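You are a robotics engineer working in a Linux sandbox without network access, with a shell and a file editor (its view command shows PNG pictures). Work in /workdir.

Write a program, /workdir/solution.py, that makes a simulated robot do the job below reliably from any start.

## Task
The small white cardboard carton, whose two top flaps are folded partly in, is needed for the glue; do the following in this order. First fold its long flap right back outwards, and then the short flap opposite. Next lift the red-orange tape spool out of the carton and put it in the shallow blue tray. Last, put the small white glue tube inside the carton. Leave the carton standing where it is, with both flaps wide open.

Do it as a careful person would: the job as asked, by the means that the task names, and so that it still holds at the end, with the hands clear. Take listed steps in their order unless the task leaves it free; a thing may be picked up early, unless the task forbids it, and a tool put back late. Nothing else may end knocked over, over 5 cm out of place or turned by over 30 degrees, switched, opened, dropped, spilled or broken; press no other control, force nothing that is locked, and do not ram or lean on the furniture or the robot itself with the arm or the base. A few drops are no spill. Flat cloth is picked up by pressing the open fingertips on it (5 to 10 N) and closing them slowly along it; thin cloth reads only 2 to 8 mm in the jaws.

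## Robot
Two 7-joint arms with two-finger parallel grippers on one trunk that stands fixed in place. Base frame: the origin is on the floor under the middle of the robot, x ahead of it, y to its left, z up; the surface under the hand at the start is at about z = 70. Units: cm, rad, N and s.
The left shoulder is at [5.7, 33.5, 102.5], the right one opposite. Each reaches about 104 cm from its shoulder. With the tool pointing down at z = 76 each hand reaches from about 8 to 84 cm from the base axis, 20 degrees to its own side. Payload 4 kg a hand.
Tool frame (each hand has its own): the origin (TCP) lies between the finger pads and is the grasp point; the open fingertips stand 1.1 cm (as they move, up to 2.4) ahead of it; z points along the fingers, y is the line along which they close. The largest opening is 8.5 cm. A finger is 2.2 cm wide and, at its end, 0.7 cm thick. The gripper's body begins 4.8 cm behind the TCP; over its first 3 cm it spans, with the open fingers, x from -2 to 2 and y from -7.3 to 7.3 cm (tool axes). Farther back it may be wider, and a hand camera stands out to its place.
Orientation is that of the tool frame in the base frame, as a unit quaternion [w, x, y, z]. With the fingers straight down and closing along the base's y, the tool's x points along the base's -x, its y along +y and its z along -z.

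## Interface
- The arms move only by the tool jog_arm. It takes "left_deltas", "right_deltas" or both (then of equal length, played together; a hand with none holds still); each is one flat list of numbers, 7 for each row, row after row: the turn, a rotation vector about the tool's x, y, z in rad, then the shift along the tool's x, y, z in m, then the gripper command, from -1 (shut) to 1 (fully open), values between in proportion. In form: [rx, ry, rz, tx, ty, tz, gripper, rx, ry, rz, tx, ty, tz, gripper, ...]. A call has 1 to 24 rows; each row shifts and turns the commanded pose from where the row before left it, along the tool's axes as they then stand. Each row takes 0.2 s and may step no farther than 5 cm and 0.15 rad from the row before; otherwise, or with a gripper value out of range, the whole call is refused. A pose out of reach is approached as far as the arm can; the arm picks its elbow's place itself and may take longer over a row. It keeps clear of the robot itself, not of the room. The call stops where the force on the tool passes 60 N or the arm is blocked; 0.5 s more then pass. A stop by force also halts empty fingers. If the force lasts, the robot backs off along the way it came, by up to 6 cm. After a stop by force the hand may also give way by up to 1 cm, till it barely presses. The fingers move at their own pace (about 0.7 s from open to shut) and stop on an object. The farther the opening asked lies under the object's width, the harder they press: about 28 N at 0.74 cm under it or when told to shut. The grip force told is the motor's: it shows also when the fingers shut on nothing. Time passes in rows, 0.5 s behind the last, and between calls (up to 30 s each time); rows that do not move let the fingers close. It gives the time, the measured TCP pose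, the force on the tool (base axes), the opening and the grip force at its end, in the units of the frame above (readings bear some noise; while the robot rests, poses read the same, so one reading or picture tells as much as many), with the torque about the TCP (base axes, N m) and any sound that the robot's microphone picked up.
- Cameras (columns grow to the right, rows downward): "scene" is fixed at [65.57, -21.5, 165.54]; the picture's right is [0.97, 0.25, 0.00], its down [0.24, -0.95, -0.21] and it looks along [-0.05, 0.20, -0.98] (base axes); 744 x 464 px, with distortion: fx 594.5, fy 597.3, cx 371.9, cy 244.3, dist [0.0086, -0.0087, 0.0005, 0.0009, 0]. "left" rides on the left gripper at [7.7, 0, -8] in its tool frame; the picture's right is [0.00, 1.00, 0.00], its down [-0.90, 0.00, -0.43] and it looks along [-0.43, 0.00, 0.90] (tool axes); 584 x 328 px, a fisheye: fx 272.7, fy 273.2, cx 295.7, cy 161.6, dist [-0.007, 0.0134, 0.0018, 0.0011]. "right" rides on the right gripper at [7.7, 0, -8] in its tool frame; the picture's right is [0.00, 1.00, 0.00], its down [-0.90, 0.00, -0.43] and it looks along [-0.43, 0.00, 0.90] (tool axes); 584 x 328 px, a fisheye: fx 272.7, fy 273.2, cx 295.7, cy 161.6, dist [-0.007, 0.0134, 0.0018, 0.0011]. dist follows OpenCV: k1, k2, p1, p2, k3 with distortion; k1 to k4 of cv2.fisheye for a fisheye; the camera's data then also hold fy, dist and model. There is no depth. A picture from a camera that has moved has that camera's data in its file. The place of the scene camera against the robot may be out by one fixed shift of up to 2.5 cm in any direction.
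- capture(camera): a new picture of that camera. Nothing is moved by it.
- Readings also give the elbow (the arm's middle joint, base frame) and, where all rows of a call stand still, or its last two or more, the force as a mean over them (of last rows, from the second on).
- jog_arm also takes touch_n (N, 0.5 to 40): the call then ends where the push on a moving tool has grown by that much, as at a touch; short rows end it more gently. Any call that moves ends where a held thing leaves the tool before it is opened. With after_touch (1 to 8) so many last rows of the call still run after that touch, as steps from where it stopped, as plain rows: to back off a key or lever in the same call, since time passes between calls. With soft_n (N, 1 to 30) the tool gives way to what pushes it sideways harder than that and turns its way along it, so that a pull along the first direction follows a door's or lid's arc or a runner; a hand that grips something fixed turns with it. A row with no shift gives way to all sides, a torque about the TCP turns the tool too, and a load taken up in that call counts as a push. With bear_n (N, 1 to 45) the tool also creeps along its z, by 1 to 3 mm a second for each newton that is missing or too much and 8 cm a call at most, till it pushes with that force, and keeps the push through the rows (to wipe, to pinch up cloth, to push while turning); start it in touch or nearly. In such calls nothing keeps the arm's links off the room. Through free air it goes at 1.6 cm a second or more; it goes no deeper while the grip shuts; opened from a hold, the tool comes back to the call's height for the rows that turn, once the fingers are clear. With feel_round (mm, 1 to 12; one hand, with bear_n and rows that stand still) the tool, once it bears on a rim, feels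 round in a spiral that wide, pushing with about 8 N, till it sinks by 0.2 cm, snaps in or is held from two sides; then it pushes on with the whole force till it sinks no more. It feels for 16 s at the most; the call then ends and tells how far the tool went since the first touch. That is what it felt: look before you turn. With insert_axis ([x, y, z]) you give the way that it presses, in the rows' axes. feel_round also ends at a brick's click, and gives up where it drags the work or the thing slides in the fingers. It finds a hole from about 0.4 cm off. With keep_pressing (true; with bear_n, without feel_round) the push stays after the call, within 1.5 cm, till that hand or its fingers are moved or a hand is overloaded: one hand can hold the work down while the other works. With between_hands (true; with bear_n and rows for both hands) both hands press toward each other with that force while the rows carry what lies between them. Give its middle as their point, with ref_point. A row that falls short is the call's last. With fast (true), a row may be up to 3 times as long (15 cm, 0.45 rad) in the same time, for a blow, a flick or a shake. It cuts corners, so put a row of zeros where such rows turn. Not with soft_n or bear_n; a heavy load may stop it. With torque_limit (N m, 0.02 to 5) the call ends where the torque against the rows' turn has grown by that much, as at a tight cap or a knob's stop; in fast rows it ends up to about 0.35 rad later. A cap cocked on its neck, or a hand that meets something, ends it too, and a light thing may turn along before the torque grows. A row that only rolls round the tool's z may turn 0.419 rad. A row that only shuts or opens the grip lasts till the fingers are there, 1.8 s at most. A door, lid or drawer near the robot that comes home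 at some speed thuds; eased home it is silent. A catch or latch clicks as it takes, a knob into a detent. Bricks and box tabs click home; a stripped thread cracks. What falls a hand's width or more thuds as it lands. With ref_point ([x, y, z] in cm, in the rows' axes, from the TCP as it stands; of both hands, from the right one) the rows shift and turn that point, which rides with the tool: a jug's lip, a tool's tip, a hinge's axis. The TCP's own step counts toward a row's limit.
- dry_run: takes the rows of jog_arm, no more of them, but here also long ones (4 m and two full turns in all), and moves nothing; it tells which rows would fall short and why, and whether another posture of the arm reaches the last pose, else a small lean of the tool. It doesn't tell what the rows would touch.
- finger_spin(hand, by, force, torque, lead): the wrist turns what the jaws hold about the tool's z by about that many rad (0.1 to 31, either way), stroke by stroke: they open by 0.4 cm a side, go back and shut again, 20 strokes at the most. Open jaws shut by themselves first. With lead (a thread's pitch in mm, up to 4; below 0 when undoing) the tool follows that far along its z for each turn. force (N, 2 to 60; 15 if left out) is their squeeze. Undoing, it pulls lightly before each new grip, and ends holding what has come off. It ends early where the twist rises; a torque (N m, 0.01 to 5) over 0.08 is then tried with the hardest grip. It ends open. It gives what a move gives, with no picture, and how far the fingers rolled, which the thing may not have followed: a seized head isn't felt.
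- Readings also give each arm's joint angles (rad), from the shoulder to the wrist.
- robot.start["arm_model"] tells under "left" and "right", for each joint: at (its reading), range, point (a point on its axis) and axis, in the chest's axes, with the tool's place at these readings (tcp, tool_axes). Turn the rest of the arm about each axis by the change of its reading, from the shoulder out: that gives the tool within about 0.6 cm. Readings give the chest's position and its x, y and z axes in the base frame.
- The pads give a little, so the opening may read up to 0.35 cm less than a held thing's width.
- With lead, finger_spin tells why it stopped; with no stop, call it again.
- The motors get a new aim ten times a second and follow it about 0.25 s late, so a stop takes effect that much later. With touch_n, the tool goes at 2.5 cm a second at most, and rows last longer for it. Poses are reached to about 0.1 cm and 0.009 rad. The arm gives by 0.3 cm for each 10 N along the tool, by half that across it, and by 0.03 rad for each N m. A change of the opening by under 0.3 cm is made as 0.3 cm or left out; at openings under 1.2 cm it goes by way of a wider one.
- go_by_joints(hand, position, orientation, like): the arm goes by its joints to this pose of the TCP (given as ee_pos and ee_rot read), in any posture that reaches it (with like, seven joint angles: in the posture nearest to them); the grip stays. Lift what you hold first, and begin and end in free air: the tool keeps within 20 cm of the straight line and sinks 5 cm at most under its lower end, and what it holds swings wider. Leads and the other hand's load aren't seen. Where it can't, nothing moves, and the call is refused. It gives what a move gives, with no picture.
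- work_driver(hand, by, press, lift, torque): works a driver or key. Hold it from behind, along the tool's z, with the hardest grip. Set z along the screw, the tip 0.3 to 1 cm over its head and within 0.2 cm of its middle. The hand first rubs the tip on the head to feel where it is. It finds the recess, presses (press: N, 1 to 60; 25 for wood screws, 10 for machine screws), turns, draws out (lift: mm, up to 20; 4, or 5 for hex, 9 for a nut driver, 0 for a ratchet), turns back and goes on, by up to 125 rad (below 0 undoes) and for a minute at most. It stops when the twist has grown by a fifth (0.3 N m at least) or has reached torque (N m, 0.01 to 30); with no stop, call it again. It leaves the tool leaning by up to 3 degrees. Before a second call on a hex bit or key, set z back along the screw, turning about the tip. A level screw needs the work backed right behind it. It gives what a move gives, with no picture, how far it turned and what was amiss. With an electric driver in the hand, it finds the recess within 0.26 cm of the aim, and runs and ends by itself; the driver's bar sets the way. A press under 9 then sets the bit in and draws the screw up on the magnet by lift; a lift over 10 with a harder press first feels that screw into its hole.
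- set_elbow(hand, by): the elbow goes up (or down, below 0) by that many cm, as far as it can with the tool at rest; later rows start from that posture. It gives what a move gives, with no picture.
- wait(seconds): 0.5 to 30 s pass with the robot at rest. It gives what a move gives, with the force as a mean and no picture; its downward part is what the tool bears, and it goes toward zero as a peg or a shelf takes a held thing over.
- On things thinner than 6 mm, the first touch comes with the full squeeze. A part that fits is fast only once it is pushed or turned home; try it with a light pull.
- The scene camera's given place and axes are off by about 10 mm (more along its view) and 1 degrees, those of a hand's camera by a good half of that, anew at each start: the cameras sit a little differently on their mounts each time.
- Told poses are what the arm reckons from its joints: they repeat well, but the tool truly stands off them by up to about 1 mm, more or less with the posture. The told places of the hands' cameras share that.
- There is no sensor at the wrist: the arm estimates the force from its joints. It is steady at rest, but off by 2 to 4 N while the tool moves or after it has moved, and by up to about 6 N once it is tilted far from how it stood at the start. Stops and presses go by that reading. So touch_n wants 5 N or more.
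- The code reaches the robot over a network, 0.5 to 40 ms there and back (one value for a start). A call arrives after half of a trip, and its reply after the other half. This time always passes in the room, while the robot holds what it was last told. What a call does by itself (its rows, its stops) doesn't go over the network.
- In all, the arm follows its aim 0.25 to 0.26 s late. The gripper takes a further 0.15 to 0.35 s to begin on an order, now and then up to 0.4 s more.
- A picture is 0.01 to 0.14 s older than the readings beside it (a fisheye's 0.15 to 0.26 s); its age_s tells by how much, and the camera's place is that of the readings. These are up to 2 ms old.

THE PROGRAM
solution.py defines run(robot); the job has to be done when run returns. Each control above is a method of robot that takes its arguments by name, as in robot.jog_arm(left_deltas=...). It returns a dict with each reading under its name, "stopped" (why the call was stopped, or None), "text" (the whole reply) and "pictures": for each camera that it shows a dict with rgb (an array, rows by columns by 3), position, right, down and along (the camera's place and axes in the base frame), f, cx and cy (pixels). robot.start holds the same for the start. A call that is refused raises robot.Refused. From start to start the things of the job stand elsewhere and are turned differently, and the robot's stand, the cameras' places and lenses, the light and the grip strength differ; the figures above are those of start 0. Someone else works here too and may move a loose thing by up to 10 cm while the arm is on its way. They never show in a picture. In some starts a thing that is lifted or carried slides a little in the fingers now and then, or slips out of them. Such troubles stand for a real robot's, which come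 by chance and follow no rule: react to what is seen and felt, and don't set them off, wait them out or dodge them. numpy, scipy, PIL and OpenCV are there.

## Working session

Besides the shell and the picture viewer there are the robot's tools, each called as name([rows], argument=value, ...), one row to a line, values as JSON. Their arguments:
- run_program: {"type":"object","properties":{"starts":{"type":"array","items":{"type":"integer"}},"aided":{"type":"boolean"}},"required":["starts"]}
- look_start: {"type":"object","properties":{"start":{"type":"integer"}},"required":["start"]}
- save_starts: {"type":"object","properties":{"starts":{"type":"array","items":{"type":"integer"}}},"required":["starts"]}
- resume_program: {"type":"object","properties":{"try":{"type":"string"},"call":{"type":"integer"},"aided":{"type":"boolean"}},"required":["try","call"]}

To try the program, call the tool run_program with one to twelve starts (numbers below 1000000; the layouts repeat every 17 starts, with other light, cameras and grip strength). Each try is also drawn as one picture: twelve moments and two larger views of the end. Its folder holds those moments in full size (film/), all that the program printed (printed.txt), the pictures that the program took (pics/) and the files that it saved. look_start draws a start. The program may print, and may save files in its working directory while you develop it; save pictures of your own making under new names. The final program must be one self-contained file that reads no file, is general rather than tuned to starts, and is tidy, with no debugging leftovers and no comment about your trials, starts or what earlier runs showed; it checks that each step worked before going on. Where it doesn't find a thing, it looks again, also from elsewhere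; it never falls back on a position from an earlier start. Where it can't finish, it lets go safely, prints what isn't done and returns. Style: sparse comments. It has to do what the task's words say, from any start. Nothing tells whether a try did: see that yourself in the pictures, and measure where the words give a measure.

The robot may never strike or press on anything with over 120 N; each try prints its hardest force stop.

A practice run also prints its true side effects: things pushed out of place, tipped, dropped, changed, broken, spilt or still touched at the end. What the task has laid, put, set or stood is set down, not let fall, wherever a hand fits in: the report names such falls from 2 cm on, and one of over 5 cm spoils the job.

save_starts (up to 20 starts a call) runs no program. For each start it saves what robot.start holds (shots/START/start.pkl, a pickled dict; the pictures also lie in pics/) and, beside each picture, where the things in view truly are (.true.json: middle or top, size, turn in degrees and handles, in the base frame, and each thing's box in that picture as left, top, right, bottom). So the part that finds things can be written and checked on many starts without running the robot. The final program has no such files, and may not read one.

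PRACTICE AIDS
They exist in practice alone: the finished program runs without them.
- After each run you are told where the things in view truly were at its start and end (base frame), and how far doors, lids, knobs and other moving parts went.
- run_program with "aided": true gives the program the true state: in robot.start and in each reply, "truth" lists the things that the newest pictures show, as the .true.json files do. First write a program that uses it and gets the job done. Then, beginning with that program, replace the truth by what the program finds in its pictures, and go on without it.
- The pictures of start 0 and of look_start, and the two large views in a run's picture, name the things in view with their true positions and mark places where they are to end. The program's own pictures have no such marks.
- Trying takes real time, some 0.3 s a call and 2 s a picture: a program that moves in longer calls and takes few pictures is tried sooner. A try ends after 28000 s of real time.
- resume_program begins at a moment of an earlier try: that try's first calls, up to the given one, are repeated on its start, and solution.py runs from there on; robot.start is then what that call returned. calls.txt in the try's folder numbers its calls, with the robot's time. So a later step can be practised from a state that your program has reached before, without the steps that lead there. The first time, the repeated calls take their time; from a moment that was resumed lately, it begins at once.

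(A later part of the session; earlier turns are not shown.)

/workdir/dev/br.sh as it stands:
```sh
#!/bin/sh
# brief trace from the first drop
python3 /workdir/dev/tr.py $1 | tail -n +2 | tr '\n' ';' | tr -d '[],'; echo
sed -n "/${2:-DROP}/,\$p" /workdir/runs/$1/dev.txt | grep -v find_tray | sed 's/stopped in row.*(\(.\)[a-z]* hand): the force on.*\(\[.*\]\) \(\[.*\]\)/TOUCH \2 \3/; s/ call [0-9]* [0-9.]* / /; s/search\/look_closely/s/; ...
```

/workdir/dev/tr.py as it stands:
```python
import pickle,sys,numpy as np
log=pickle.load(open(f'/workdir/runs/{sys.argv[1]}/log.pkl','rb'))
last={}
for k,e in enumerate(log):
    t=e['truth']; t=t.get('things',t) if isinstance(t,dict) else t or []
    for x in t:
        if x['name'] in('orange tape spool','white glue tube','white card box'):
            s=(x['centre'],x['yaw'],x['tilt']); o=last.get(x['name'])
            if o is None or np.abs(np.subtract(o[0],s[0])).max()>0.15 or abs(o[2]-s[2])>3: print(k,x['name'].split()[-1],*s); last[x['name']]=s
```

```bash
cd /workdir && sed -n 620,1240p solution.py
```

```text
        return options[np.argmin(np.maximum(needs, limit))]

    def jog(self, rows, **options):
        grip = 2 * self.opening / WIDE - 1
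        deltas = [float(v) for row in rows for v in (*row, grip)]
        self.read(self.robot.jog_arm(**{self.side + '_deltas': deltas}, **options))

    def follow(self, poses, step=4., **options):
        """Pass through the poses on straight lines; tells whether the last one was reached."""
        rows, aims, p, R = [], [], self.p, self.R
        for q, Q in poses:
            spin = Rotation.from_matrix(R.T @ Q).as_rotvec()
            n = int(max(np.linalg.norm(q - p) / step, np.linalg.norm(spin) / 0.14)) + 1
            for k in range(n):
                rows.append([*spin / n, *(q - p) @ R @ turn(spin * k / n) / n / 100])
                aims.append((p + (q - p) * (k + 1) / n, R @ turn(spin * (k + 1) / n)))
            p, R = q, Q
        for k in range(0, len(rows), 24):
            self.jog(rows[k:k + 24], **options)
            p, R = aims[k:k + 24][-1]
            twist = Rotation.from_matrix(self.R.T @ R).magnitude()
            if self.stopped or np.linalg.norm(self.p - p) > 0.8 or twist > 0.06:
                return False
        return True

    def go(self, p, R=None, step=4., **options):
        return self.follow([(p, self.R if R is None else R)], step, **options)

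    def settle(self, p, R):
        for _ in range(3):
            if np.linalg.norm(self.p - p) < 0.07 and Rotation.from_matrix(self.R.T @ R).magnitude() < 0.01:
                return True
            self.go(p, R, step=1.)
        return np.linalg.norm(self.p - p) < 0.2

    def glide(self, p, R, step=4.):
        """A straight move in free air that turns the way the last joint allows and leans as the reach needs."""
        (yaw, lean), (new_yaw, new_lean) = yaw_and_lean(self.R), yaw_and_lean(R)
        forearm = azimuth(p - HAND_LENGTH * R[:, 2] - self.shoulder) - self.sign * 0.2
        change = wrap(new_yaw - yaw)
        change += 2 * np.pi * np.round((wrap(new_yaw - forearm - np.pi) + self.sign * self.roll - change) / (2 * np.pi))
        n = int(max(np.linalg.norm(p - self.p) / step, (abs(change) + np.linalg.norm(new_lean - lean)) / 0.13)) + 1
        poses = [(self.p + (p - self.p) * t, tool(yaw + change * t, lean + (new_lean - lean) * t))
                 for t in np.arange(1, n) / n]
        return self.follow([(q, self.leaned(q, Q, limit=STRETCH)) for q, Q in poses] + [(p, R)], step + 0.1)

    def travel(self, p, R):
        """Go with an empty hand over whatever stands on the table."""
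        if np.linalg.norm(flat(p - self.p)) > 8 or abs(wrap(yaw_and_lean(R)[0] - self.yaw)) > 0.6:
            for q, Q in ((self.p, self.R), (p, R)):
                if q[2] < TABLE + CRUISE - 1:
                    above = at_height(q, CRUISE)
                    self.glide(above, self.leaned(above, Q))
        if not (self.glide(p, R) or self.glide(p, R) or self.by_joints(p, R)):
            raise Failed(f'the {self.side} hand cannot get to {np.round(p)}')

    def by_joints(self, p, R):
        above = at_height(p, max(p[2] - TABLE, CRUISE + 6))
        x, y, z, w = Rotation.from_matrix(self.leaned(above, R)).as_quat()
        self.rise(CRUISE + 6)
        try:
            self.read(self.robot.go_by_joints(hand=self.side, position=above.tolist(), orientation=[w, x, y, z]))
        except self.robot.Refused:
            return False
        return self.glide(p, R)

    def rise(self, height):
        above = at_height(self.p, max(height, self.p[2] - TABLE))
        return self.go(above, self.leaned(above, self.R, limit=STRETCH), step=3.)

    def grip(self, opening):
        self.opening = float(np.clip(opening, 0, WIDE))
        self.jog([[0] * 6])

    def press(self, p, step=0.3):
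        """Move slowly to p, unless something is touched first."""
        return self.go(p, step=step, touch_n=6)

    def poke(self, places, yaw, **options):
        """Lower the shut fingertips towards the first place, then move them as the others lie from it."""
        R = self.leaned(np.array(places), tool(yaw), tip_ahead(0))
        start = places[0] - tip_ahead(0) * R[:, 2]
        self.opening = 0.
        self.travel(at_height(start, 9.5), R)
        self.press(start)
        for place in places[1:]:
            self.go(self.p + place - places[0], step=0.5, **options)
        self.rise(11)

    def look(self):
        self.read(self.robot.wait(seconds=0.5))
        picture = self.robot.capture(camera=self.side)['pictures'][self.side]
        view = View(picture, self.p, self.R, min(self.width, WIDE), self.load)
        if self.width > WIDE - 0.15 and len(self.finger_views) < 5:
            self.finger_views.append(view)
            self.mount = calibrate(self.finger_views)
        view.mount = view.told if self.mount is None else self.mount
        return view

    def look_at(self, target, yaw, distance):
        R = self.leaned(target, tool(yaw), distance)
        self.opening = WIDE
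        self.travel(target - distance * R[:, 2], R)
        return self.look()

    def park(self):
        home = np.array([42., 42. * self.sign, TABLE + 28])
        if np.linalg.norm(self.p - home) > 2:
            self.travel(home, tool(self.sign * np.pi / 2))


def fold_path(hand, carton, k):
    """The tool's turn, and the places by which the shut fingertips sweep a flap outwards."""
    out, length = FLAP_SIDE[k] * carton.across, FLAP_LENGTH[k]
    hinge = carton.p + out * BOX_W / 2 + UP * BOX_H
    tip, depth = tip_ahead(0), 0.55 + 0.11 * length
    R = hand.leaned(hinge + length * np.array([out, UP, 0.8 * UP - 0.8 * out]), tool(hand.facing(carton.p, out)), tip)
    corners = lattice([-1.1, 1.1], [-0.62, 0.62], [tip]).reshape(-1, 3) @ R.T
    finger = unit(R[:, 2] - carton.axis * (R[:, 2] @ carton.axis))
    path = []
    for a in np.linspace(carton.flaps[k], FOLDED_OUT, 18):
        radial, normal = out * np.cos(a) + UP * np.sin(a), out * np.sin(a) - UP * np.cos(a)
        if finger @ normal > 0:
            p = hinge + (length - depth) * radial - corners[np.argmax(corners @ normal)]
        else:
            p = hinge + length * radial + depth * finger - corners[np.argmax(corners @ out)]
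        path.append(p - carton.axis * ((p + tip * R[:, 2] - hinge) @ carton.axis))
    return R, [path[0] - 0.7 * out] + path


def astride_spool(hand, carton, lean=0.):
    """The tool's turn for the gaps between the spool and the carton's end walls, and the arm's stretch there."""
    R, tip = tool(hand.facing(carton.p, carton.across)) @ turn(lean * Y), carton.p + 1.5 * UP
    R = hand.leaned(tip, R, tip_ahead(4.5), R[:, 1], STRETCH)
    return R, hand.stretch(tip - tip_ahead(4.5) * R[:, 2], R)


def clearance(obstacles, tip, R, opening):
    """How far the obstacles stay from the gripper and its camera as they come down along the tool's z."""
    x, y, z = ((obstacles - tip) @ R).T
    half_width = np.interp(-z, [3.8, 4, 6.5, 7], [1.1, 1.4, 1.4, 2])
    half_span = opening / 2 + np.interp(-z, [0, 0.6, 3.8, 4.5, 7], [0.65, 1.35, 1.35, 3, 5])
    gripper = np.max([abs(x) - half_width, abs(y) - half_span, z], 0)
    camera = np.max([abs(x - 6) - 6, abs(y) - 4, z + 7], 0)
    return min(gripper.min(), camera.min())


def best_grasp(hand, obstacles, options, opening):
    """Of (tip, R, cost) options, the one with room round it and with the least lean."""
    def cost(option):
        tip, R, extra = option
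        room = min(clearance(obstacles, tip, R, opening), 0.7)
        return extra + lean_sine(R) + 2 * abs(R[2, 1]) - room
    reached = [(tip, hand.leaned(tip, R, tip_ahead(opening), limit=STRETCH - 0.3), extra) for tip, R, extra in options]
    return min(reached, key=cost)[:2]


def spool_grasps(hand, spool):
    """The width of the spool in the jaws, and the ways to take it: round the tape, or on edge by its faces."""
    if spool.tilt < LEANING:
        towards = azimuth(hand.shoulder - spool.p)
        return 4.3, [(spool.p - 0.2 * UP, tool(towards + a), 0.1 * abs(a)) for a in rad(np.arange(-90, 90, 10))]
    level = np.cross(spool.R[:, 2], UP)
    width, height, along = (SPOOL_H, 0.9, level) if spool.tilt > ON_EDGE else (4.3, -0.2, np.cross(level, UP))
    R = tool(hand.facing(spool.p, along))
    return width, [(spool.p + height * UP, R @ turn(a * Y), 0.) for a in rad(np.arange(0, 31, 5))]


def tube_grasps(tube, yaw, cost=0.):
    return [(at_height(tube.world(shift * X), 0.15 + abs(roll)), tool(yaw) @ turn(roll * X), cost + 0.25 * abs(shift))
            for shift in np.arange(-1.2, 1.21, 0.4) for roll in rad([0, -6, 6, -12, 12])]


def way_in(carton, hand, start):
    """Places that lead from start to over the carton by its near end, over neither flap."""
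    x, y, _ = carton.local(start)
    end = np.copysign(BOX_L / 2 + 3.5, carton.local(hand.shoulder)[0])
    reach = BOX_W / 2 + np.array(FLAP_LENGTH) + 2.5
    corner = [carton.world([end, np.clip(y, -reach[1], reach[0]), 0])] if x / end < 1 else []
    return corner + [carton.world([end, 0, 0])]


class Job:
    def __init__(self, robot):
        self.hands = Hand(robot, 'left'), Hand(robot, 'right')
        self.carton = self.tray = self.can = None
        self.flaps = np.array([FOLDED_IN, FOLDED_IN])
        self.first_views = []

    def use(self, hand):
        for other in self.hands:
            if other is not hand:
                other.park()
        return hand

    def hand_for(self, p):
        return self.use(min(self.hands, key=lambda hand: apart(hand.shoulder, p)))

    def hand_for_carton(self, carton):
        def effort(hand):
            R, stretch = astride_spool(hand, carton)
            return max(stretch, STRETCH) + 0.1 * lean_sine(R) + 0.02 * hand.sign
        return self.use(min(self.hands, key=effort))

    def overviews(self):
        yield self.first_views
        for post in POSTS[2:] + POSTS[:2]:
            place = at_height(post, 0)
            yield [self.hand_for(place).look_at(place, np.pi, 28)]

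    def search(self, name, hints, look_closely, last=None):
        """Look where a thing should be, then wherever a view of the whole table suggests."""
        places = (hint for views in self.overviews()
                  for hint in sorted(chain(*map(hints, views)), key=lambda thing: -thing.match))
        for place in chain([] if last is None else [last], places):
            if min(apart(hand.shoulder, place.p) for hand in self.hands) < 90:
                found = look_closely(place)
                if found is not None:
                    return found
        raise Failed(f'the {name} was not found')

    def survey(self):
        self.first_views = [hand.look_at(at_height(post, 0), np.pi, 28) for hand, post in zip(self.hands, POSTS)]
        for view in chain.from_iterable(self.overviews()):
            self.see_tray(view, 0.75)
            if self.tray is not None:
                break
        else:
            raise Failed('the tray was not found')
        self.search_carton()
        red = np.vstack([find_can(view) for view in self.first_views])
        self.can = red[apart(red, self.carton.p) > 16]

    def see_tray(self, view, share):
        tray = find_tray(view)
        if tray is not None and tray.match > share:
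            self.tray = tray

    def see_carton(self, view, hint=None, least=0.6):
        carton = find_carton(view, self.flaps, hint or self.carton, any_way=hint is not None)
        if carton.match < least:
            return False
        self.carton, self.flaps = carton, carton.flaps
        return True

    def search_carton(self):
        def hints(view):
            return [c for c in [find_carton(view, self.flaps, any_way=True)] if c.match > 0.45]

        def look_closely(hint):
            hand = self.hand_for_carton(hint)
            view = hand.look_at(hint.p + 4 * UP, hand.facing(hint.p, hint.axis), 14)
            return view if self.see_carton(view, hint) else None
        return self.search('carton', hints, look_closely, self.carton)

    def look_at_carton(self, hand, yaw):
        view = hand.look_at(self.carton.p + 4 * UP, yaw, 11)
        return view if self.see_carton(view) else self.search_carton()

    def obstacles(self):
        card = [np.linspace(a + (d - a) * t, b + (c - b) * t, 18)
                for a, b, c, d in carton_faces(self.carton)[1:] for t in np.linspace(0, 1, 14)]
        rim = border(rectangle(TRAY_L / 2, TRAY_W / 2, TRAY_H), 40)[:, :3]
        return np.vstack([self.carton.world(np.vstack(card)), self.tray.world(rim), self.can])

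    def fold(self, k):
        for _ in range(5):
            if self.flaps[k] < WIDE_OPEN:
                return
            carton, hand = self.carton, self.hand_for_carton(self.carton)
            R, path = fold_path(hand, carton, k)
            hand.opening = 0.
            hand.travel(path[0] + 3.5 * UP, R)
            seen = find_carton(hand.look(), self.flaps, carton)
            if seen.match < 0.45 or apart(seen.p, carton.p) > 1:
                hand.rise(15)
                self.search_carton()
                continue
            if hand.press(path[0], 0.5) and hand.follow([(p, R) for p in path[1:]]):
                self.flaps = np.where(np.arange(2) == k, FOLDED_OUT, self.flaps)
            hand.rise(14)
            self.look_at_carton(hand, hand.yaw)
        if self.flaps[k] > WIDE_OPEN:
            raise Failed(f'the {FLAP_NAME[k]} does not stay folded back')

    def open_flaps(self):
        self.fold(0)
        self.fold(1)

    def in_carton(self, p):
        return np.all(abs(self.carton.local(p)[:2]) < MOUTH[:2])

    def in_tray(self, p):
        return np.all(abs(self.tray.local(p)[:2]) < (TRAY_L / 2 - 1, TRAY_W / 2 - 1))

    def locate_spool(self, hand, near):
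        def hints(view):
            return [s for s in [find_spool(view, view.tcp, 45, self.can, 0.4)] if s is not None]

        def look_closely(hint):
            for yaw, distance in ((hand.yaw, 13), (np.pi, 20)):
                view = self.use(hand).look_at(at_height(hint.p, 3), yaw, distance)
                spool = find_spool(view, hint.p, distance + 3, self.can)
                if spool is not None:
                    self.see_tray(view, 0.5)
                    return spool
        return self.search('spool', hints, look_closely, Thing(near, np.eye(3)))

    def centre_spool(self, hand, spool):
        """Draw the spool to the carton's middle, with a corner of the shut fingertips in its hole."""
        R = hand.leaned(spool.p + UP, astride_spool(hand, self.carton, rad(25))[0], tip_ahead(0), limit=STRETCH - 0.3)
        corner = R @ (np.copysign(1.1, -R[2, 0]), 0, tip_ahead(0))
        p = at_height(spool.p, SPOOL_H - 0.35) - 0.35 * unit(flat(R[:, 2])) - corner
        off = self.carton.local(spool.p)[0]
        hand.opening = 0.
        hand.glide(p + 4 * UP, R)
        hand.settle(p + 1.5 * UP, R)
        if hand.press(p):
            hand.press(p - (off + np.copysign(0.4, off)) * self.carton.axis, 0.15)
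            hand.go(p - off * self.carton.axis)
        hand.rise(10)

    def spool_from_carton(self, slack):
        carton, hand = self.carton, self.hand_for_carton(self.carton)
        R, stretch = astride_spool(hand, carton)
        if stretch > STRETCH + 0.4:
            raise Failed('the spool in the carton is out of reach')
        lift = lean_sine(R)

        def at(height):
            return self.carton.p + height * UP + 1.7 * flat(R[:, 2]) - tip_ahead(4.5) * R[:, 2]
        hand.opening = WIDE
        hand.travel(at(7.5), R)
        view = hand.look()
        if not self.see_carton(view):
            self.search_carton()
        spool = find_spool(view, self.carton.p, 4, self.can)
        if spool is None or apart(carton.p, self.carton.p) > 1 or abs(wrap(carton.yaw - self.carton.yaw)) > 0.06:
            return hand, None
        if spool.tilt > LEANING:
            return hand, None
        if abs(self.carton.local(spool.p)[0]) > slack:
            self.centre_spool(hand, spool)
            return hand, None
        R = turn(wrap(self.carton.yaw - carton.yaw) * UP) @ R
        hand.grip(3.85)
        hand.settle(at(5.2 + 1.1 * lift), R)
        if hand.press(at(2.95 + 1.1 * lift)):
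            hand.grip(4.55)
            hand.press(at(1.25 + 0.9 * lift), 0.25)
            if hand.p[2] < at(1.9 + 0.9 * lift)[2]:
                hand.grip(3.6)
        if not 4 < hand.width < 4.5 or not hand.holding:
            hand.grip(3.85)
            hand.go(at(8), step=1.5)
            return hand, None
        return hand, replace(spool, p=self.carton.world([0, self.carton.local(spool.p)[1], 1.4]))

    def stray_spool(self, spool):
        hand = self.hand_for_carton(self.carton) if self.in_carton(spool.p) else self.hand_for(spool.p)
        width, grasps = spool_grasps(hand, spool)
        tip, R = best_grasp(hand, self.obstacles(), grasps, width + 1)
        hand.opening = WIDE
        hand.travel(tip - 9.5 * R[:, 2], R)
        seen = find_spool(hand.look(), spool.p, 4, self.can)
        if seen is None or apart(seen.p, spool.p) > 1:
            return hand, None
        p = tip + flat(seen.p - spool.p) - tip_ahead(width) * R[:, 2] + 1.1 * lean_sine(R) * UP
        hand.grip(width + 1)
        hand.settle(p - 3.5 * R[:, 2], R)
        if not hand.press(p, 0.25):
            hand.go(hand.p - 0.15 * R[:, 2])
        if np.linalg.norm(hand.p - p) < 1.2:
            hand.grip(width - 0.6)
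        if not (hand.holding and abs(hand.width - width) < 0.5):
            hand.grip(width + 1)
            hand.go(p - 7 * R[:, 2], step=1.5)
            return hand, None
        return hand, seen

    def lay_flat(self, spool):
        """Bear on the top of a tilted spool's flange, and draw it to the side that has more room."""
        hand, side = self.hand_for(spool.p), unit(flat(spool.R[:, 2]))
        way = max((side, -side), key=lambda d: apart(self.obstacles(), spool.p + 1.5 * d).min())
        top = spool.p + SPOOL_R * unit(UP - spool.R[2, 2] * spool.R[:, 2]) + 1.1 * way - 0.8 * UP
        hand.poke([top, top + (3 if spool.tilt > ON_EDGE else 1) * way], hand.facing(top, np.cross(side, UP)), bear_n=8)
        return hand, None

    def carry(self, hand, poses):
        """Tells whether the load is still in the fingers."""
        for p, R in poses:
            if not hand.glide(p, R, 2.5):
                hand.grip(hand.opening)
                if not hand.holding:
                    return False
                if not hand.glide(p, R, 1.5):
                    raise Failed(f'the {hand.side} hand cannot carry its load to {np.round(p)}')
        return hand.holding

    def spool_to_tray(self, hand, spool):
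        """Gives the place where the spool left the fingers."""
        grasp, start, R = (spool.p - hand.p) @ hand.R, hand.p, hand.R
        hand.load = grasp + lattice([-2.4, 2.4], [-2.3, 2.3], [-2, 1.7]).reshape(-1, 3)

        def over_tray():
            to_hand = unit(flat(hand.shoulder - self.tray.p))
            place = at_height(self.tray.p, spool.p[2] - TABLE + 0.1)
            Q = R
            if lean_sine(R) > 0.05:
                Q = turn(wrap(azimuth(-to_hand) - azimuth(R[:, 2])) * UP) @ R
            if hand.stretch(place - Q @ grasp, Q) > STRETCH:
                place += self.tray.axis * 3.5 * (to_hand @ self.tray.axis)
            Q = hand.leaned(place, Q, grasp[2], limit=STRETCH - 0.2)
            return place - Q @ grasp + SPOOL_R * np.hypot(*(Q @ R.T)[:2, 2]) * UP, Q
        way = [start + CARRY * UP]
        if self.in_carton(spool.p):
            way += [way[0] + flat(p - spool.p) for p in way_in(self.carton, hand, self.tray.p)[::-1]]
        poses = [(p, hand.leaned(p, R, limit=STRETCH + 0.3)) for p in way]
        for _ in range(4):
            p, Q = over_tray()
            if not self.carry(hand, poses + [(p + CARRY * UP, Q)]):
                break
            self.see_tray(hand.look(), 0.35)
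            poses = []
            if apart(over_tray()[0], p) < 1:
                if self.carry(hand, [(p + 1.4 * UP, Q)]):
                    hand.press(p - 1.2 * UP, 0.25)
                break
        place = hand.p + hand.R @ grasp
        self.let_go(hand, hand.width + 1.2)
        return place

    def let_go(self, hand, opening):
        hand.load = None
        if hand.holding:
            hand.grip(opening)
        hand.rise(13)

    def move_spool(self):
        spool = resting_spool(self.carton.p, UP)
        for slack in (0.3, 0.3, 0.15) * 4:
            if self.in_carton(spool.p) and spool.tilt < LEANING:
                hand, held = self.spool_from_carton(slack)
            elif self.in_carton(spool.p) if spool.tilt < ON_EDGE else self.in_tray(spool.p):
                hand, held = self.lay_flat(spool)
            else:
                hand, held = self.stray_spool(spool)
            spool = self.locate_spool(hand, spool.p if held is None else self.spool_to_tray(hand, held))
            if self.in_tray(spool.p) and spool.tilt < LEANING:
                return
        if not self.in_tray(spool.p):
            raise Failed('the spool could not be taken to the tray')

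    def see_tubes(self, view, near, within):
        """Tubes, the likeliest first."""
        view = view.without(self.carton.world(carton_faces(self.carton)))
        tubes = find_tubes(view, near, within)
        if max(tube.match for tube in tubes) < 0.8 and apart(near, self.carton.p) < within + SHADE:
            tubes += find_tubes(view.in_shade(), self.carton.p, SHADE)
        return sorted(tubes, key=lambda tube: -tube.match)

    def look_for_tube(self, hint):
        hand = self.hand_for(hint.p)
        for yaw, distance in ((hand.facing(hint.p, hint.axis), 17), (0, 17), (np.pi, 23)):
            view = hand.look_at(at_height(hint.p, 0), yaw, distance)
            if apart(hint.p, self.carton.p) < 20:
                self.see_carton(view, least=0.75)
            tube = self.see_tubes(view, hint.p, STRAY + 2)[0]
            if tube.match > 0.7:
                return tube

    def locate_tube(self, last):
        def hints(view):
            near, within = (view.tcp, 45) if last is None else (last.p, 2 * STRAY)
            return [tube for tube in self.see_tubes(view, near, within) if tube.match > 0.45]
        return self.search('glue tube', hints, self.look_for_tube, last)

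    def lay_down_tube(self):
        """Bring down a tube that may stand against an end wall: sweep the outside, then feel over the rim."""
        carton, hand = self.carton, self.hand_for_carton(self.carton)
        near, yaw = np.sign(carton.local(hand.shoulder)[0]), hand.facing(carton.p, carton.axis)
        hand.poke(carton.world([(near * (BOX_L / 2 + 1.5), y, 3) for y in (-4.5, 2.5)]), yaw)
        for end in (near, -near):
            tips = carton.world([(end * x, 0, BOX_H + 0.35) for x in (MOUTH[0] - 0.5, -1.2)])
            R = hand.leaned(tips, tool(yaw), tip_ahead(0), carton.across)
            start, goal = tips - tip_ahead(0) * R[:, 2] + 1.1 * lean_sine(R) * UP
            hand.opening = WIDE
            hand.travel(start + 4 * UP, R)
            hand.press(start)
            hand.grip(0.3)
            if hand.holding:
                hand.follow([(start + 0.4 * UP, R), (goal + 0.4 * UP, R), (goal, R)], 0.5)
                hand.grip(2)
            hand.rise(13)

    def draw_clear(self, hand, tube):
        """Draw the tube away from what it lies beside, with the fingertips on top of it."""
        obstacles = self.obstacles()
        top = max(tube.world(np.outer([-1.5, -0.5, 0.5, 1.5], X)), key=lambda p: apart(obstacles, p).min())
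        away = flat(top - obstacles[np.argmin(apart(obstacles, top))])
        top = at_height(top + unit(away) * max(1.5 - np.linalg.norm(away), 0), 0.4)
        hand.poke([top, top + 3.5 * unit(away)], azimuth(-away), bear_n=4)

    def pick_tube(self, tube):
        hand = self.hand_for(tube.p)
        yaw = hand.facing(tube.p, tube.axis)
        tip, R = best_grasp(hand, self.obstacles(), tube_grasps(tube, yaw) + tube_grasps(tube, yaw + np.pi, 0.8), 2.2)
        if clearance(self.obstacles(), tip, R, 2.2) < 0:
            self.draw_clear(hand, tube)
            return hand, None
        seen = self.see_tubes(hand.look_at(tube.p, yaw_and_lean(R)[0], 10), tube.p, 3)[0]
        if seen.match < 0.45 or apart(seen.p, tube.p) > 1.5:
            return hand, None
        yaw = azimuth(seen.axis * (seen.axis @ heading(hand.yaw)))
        tip, R = best_grasp(hand, self.obstacles(), tube_grasps(seen, yaw), 2.2)
        p = tip - tip_ahead(1.2) * R[:, 2] + 1.1 * abs(R[2, 0]) * UP
        hand.grip(2.2)
        hand.settle(p - 4.5 * R[:, 2], R)
        if hand.press(p, 0.4):
            hand.go(p)
        if np.linalg.norm(hand.p - p) < 0.35:
            hand.grip(0.7)
        if not (hand.holding and 0.95 < hand.width < 1.6):
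            hand.grip(2.2)
            hand.go(p - 7 * R[:, 2], step=1.5)
            return hand, None
        return hand, seen

    def tube_to_carton(self, hand, tube):
        """Gives the tube as it left the fingers."""
        start, R = hand.p, hand.R
        grasp = (tube.p - start) @ R * (1, 0, 1)
        ends = grasp + np.outer([TUBE_L / 2, -TUBE_L / 2], tube.axis @ R * (1, 0, 1))
        hand.load = lattice(grasp[0] + np.array([-3.5, 3.5]), [-0.8, 0.8], [1.2, 2.6]).reshape(-1, 3)

        def over_carton():
            """The pose for letting go, with the knuckles over the rim, and how far the tube may sink."""
            Q = tool(hand.facing(self.carton.p, self.carton.axis))
            Q = hand.leaned(self.carton.p + UP, Q, grasp[2], self.carton.across, STRETCH - 0.3)
            lowest = min((ends @ Q.T)[:, 2].min() - 0.3, (Q @ grasp)[2] - 0.6)
            height = max(0.25 - lowest, 0.65 + 1.4 * lean_sine(Q) - tip_ahead(1.2) * Q[2, 2])
            return at_height(self.carton.p - Q @ grasp, height), Q, CARRY - height - lowest
        p, Q, rise = over_carton()
        poses = [(start + CARRY * UP, R)]
        for place in way_in(self.carton, hand, start):
            q = p + rise * UP + flat(place - self.carton.p)
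            poses.append((q, hand.leaned(q, Q, limit=STRETCH)))
        for _ in range(4):
            if not self.carry(hand, poses + [(p + rise * UP, Q)]):
                break
            poses, aim = [], p
            if not self.see_carton(hand.look()):
                hand.rise(16)
                self.see_carton(hand.look())
                aim = start
            p, Q, rise = over_carton()
            if apart(p, aim) < 1:
                hand.settle(p + rise * UP, Q)
                hand.press(p)
                hand.grip(1.6)
                hand.go(hand.p + 1.3 * UP, step=0.7)
                hand.grip(0.5)
                break
        else:
            raise Failed('the carton was lost from sight')
        place = Thing(hand.p + hand.R @ grasp, hand.R)
        self.let_go(hand, 1.6)
        return place

    def tube_stowed(self, hand):
        view = self.look_at_carton(self.use(hand), hand.facing(self.carton.p, self.carton.axis))
        return tube_inside(view, self.carton)

    def stow_tube(self):
        tube = None
        for _ in range(10):
            tube = self.locate_tube(tube)
            hand, held = self.pick_tube(tube)
            if held is None:
                continue
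            tube = self.tube_to_carton(hand, held)
            if apart(tube.p, self.carton.p) < 12:
                if tube.p[2] < TABLE + BOX_H and self.tube_stowed(hand):
                    return
                if self.look_for_tube(tube) is None:
                    self.lay_down_tube()
                    if self.tube_stowed(hand):
                        return
        raise Failed('the glue tube could not be laid in the carton')

    def stand_clear(self):
        for hand in self.hands:
            if hand.load is not None:
                hand.press(at_height(hand.p, tip_ahead(hand.width) + 0.2))
                self.let_go(hand, hand.width + 0.6)
            hand.park()


def run(robot):
    job = Job(robot)
    steps = [('finding the carton and the tray', job.survey),
             ('folding back the long flap', lambda: job.fold(0)),
             ('folding back the short flap', lambda: job.fold(1)),
             ('putting the spool in the tray', job.move_spool),
             ('putting the glue tube in the carton', job.stow_tube),
             ('checking that both flaps are still wide open', job.open_flaps)]
    try:
        while steps:
            steps[0][1]()
            del steps[0]
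        print('The job is done.')
    except (Failed, robot.Refused) as trouble:
        print(f'Stopped: {trouble}. Not done: {"; ".join(name for name, _ in steps)}.')
    try:
        job.stand_clear()
    except (Failed, robot.Refused) as trouble:
        print(f'The hands are not parked: {trouble}.')
```

```bash
cd /workdir && grep -nE "Spy|DROPS|truth|open\(|pickle|imwrite" solution.py; md5sum solution.py; ls runs | tail -15; sh dev/br.sh 034_start157 "" 60 2>&1 | head -80
```

```text
d10ab8006aa789bb1146df7324d985d0  solution.py
033_start5
033_start6
033_start9
034_start152
034_start153
034_start154
034_start155
034_start156
034_start157
034_start158
034_start159
034_start160
034_start161
034_start162
034_start163
```

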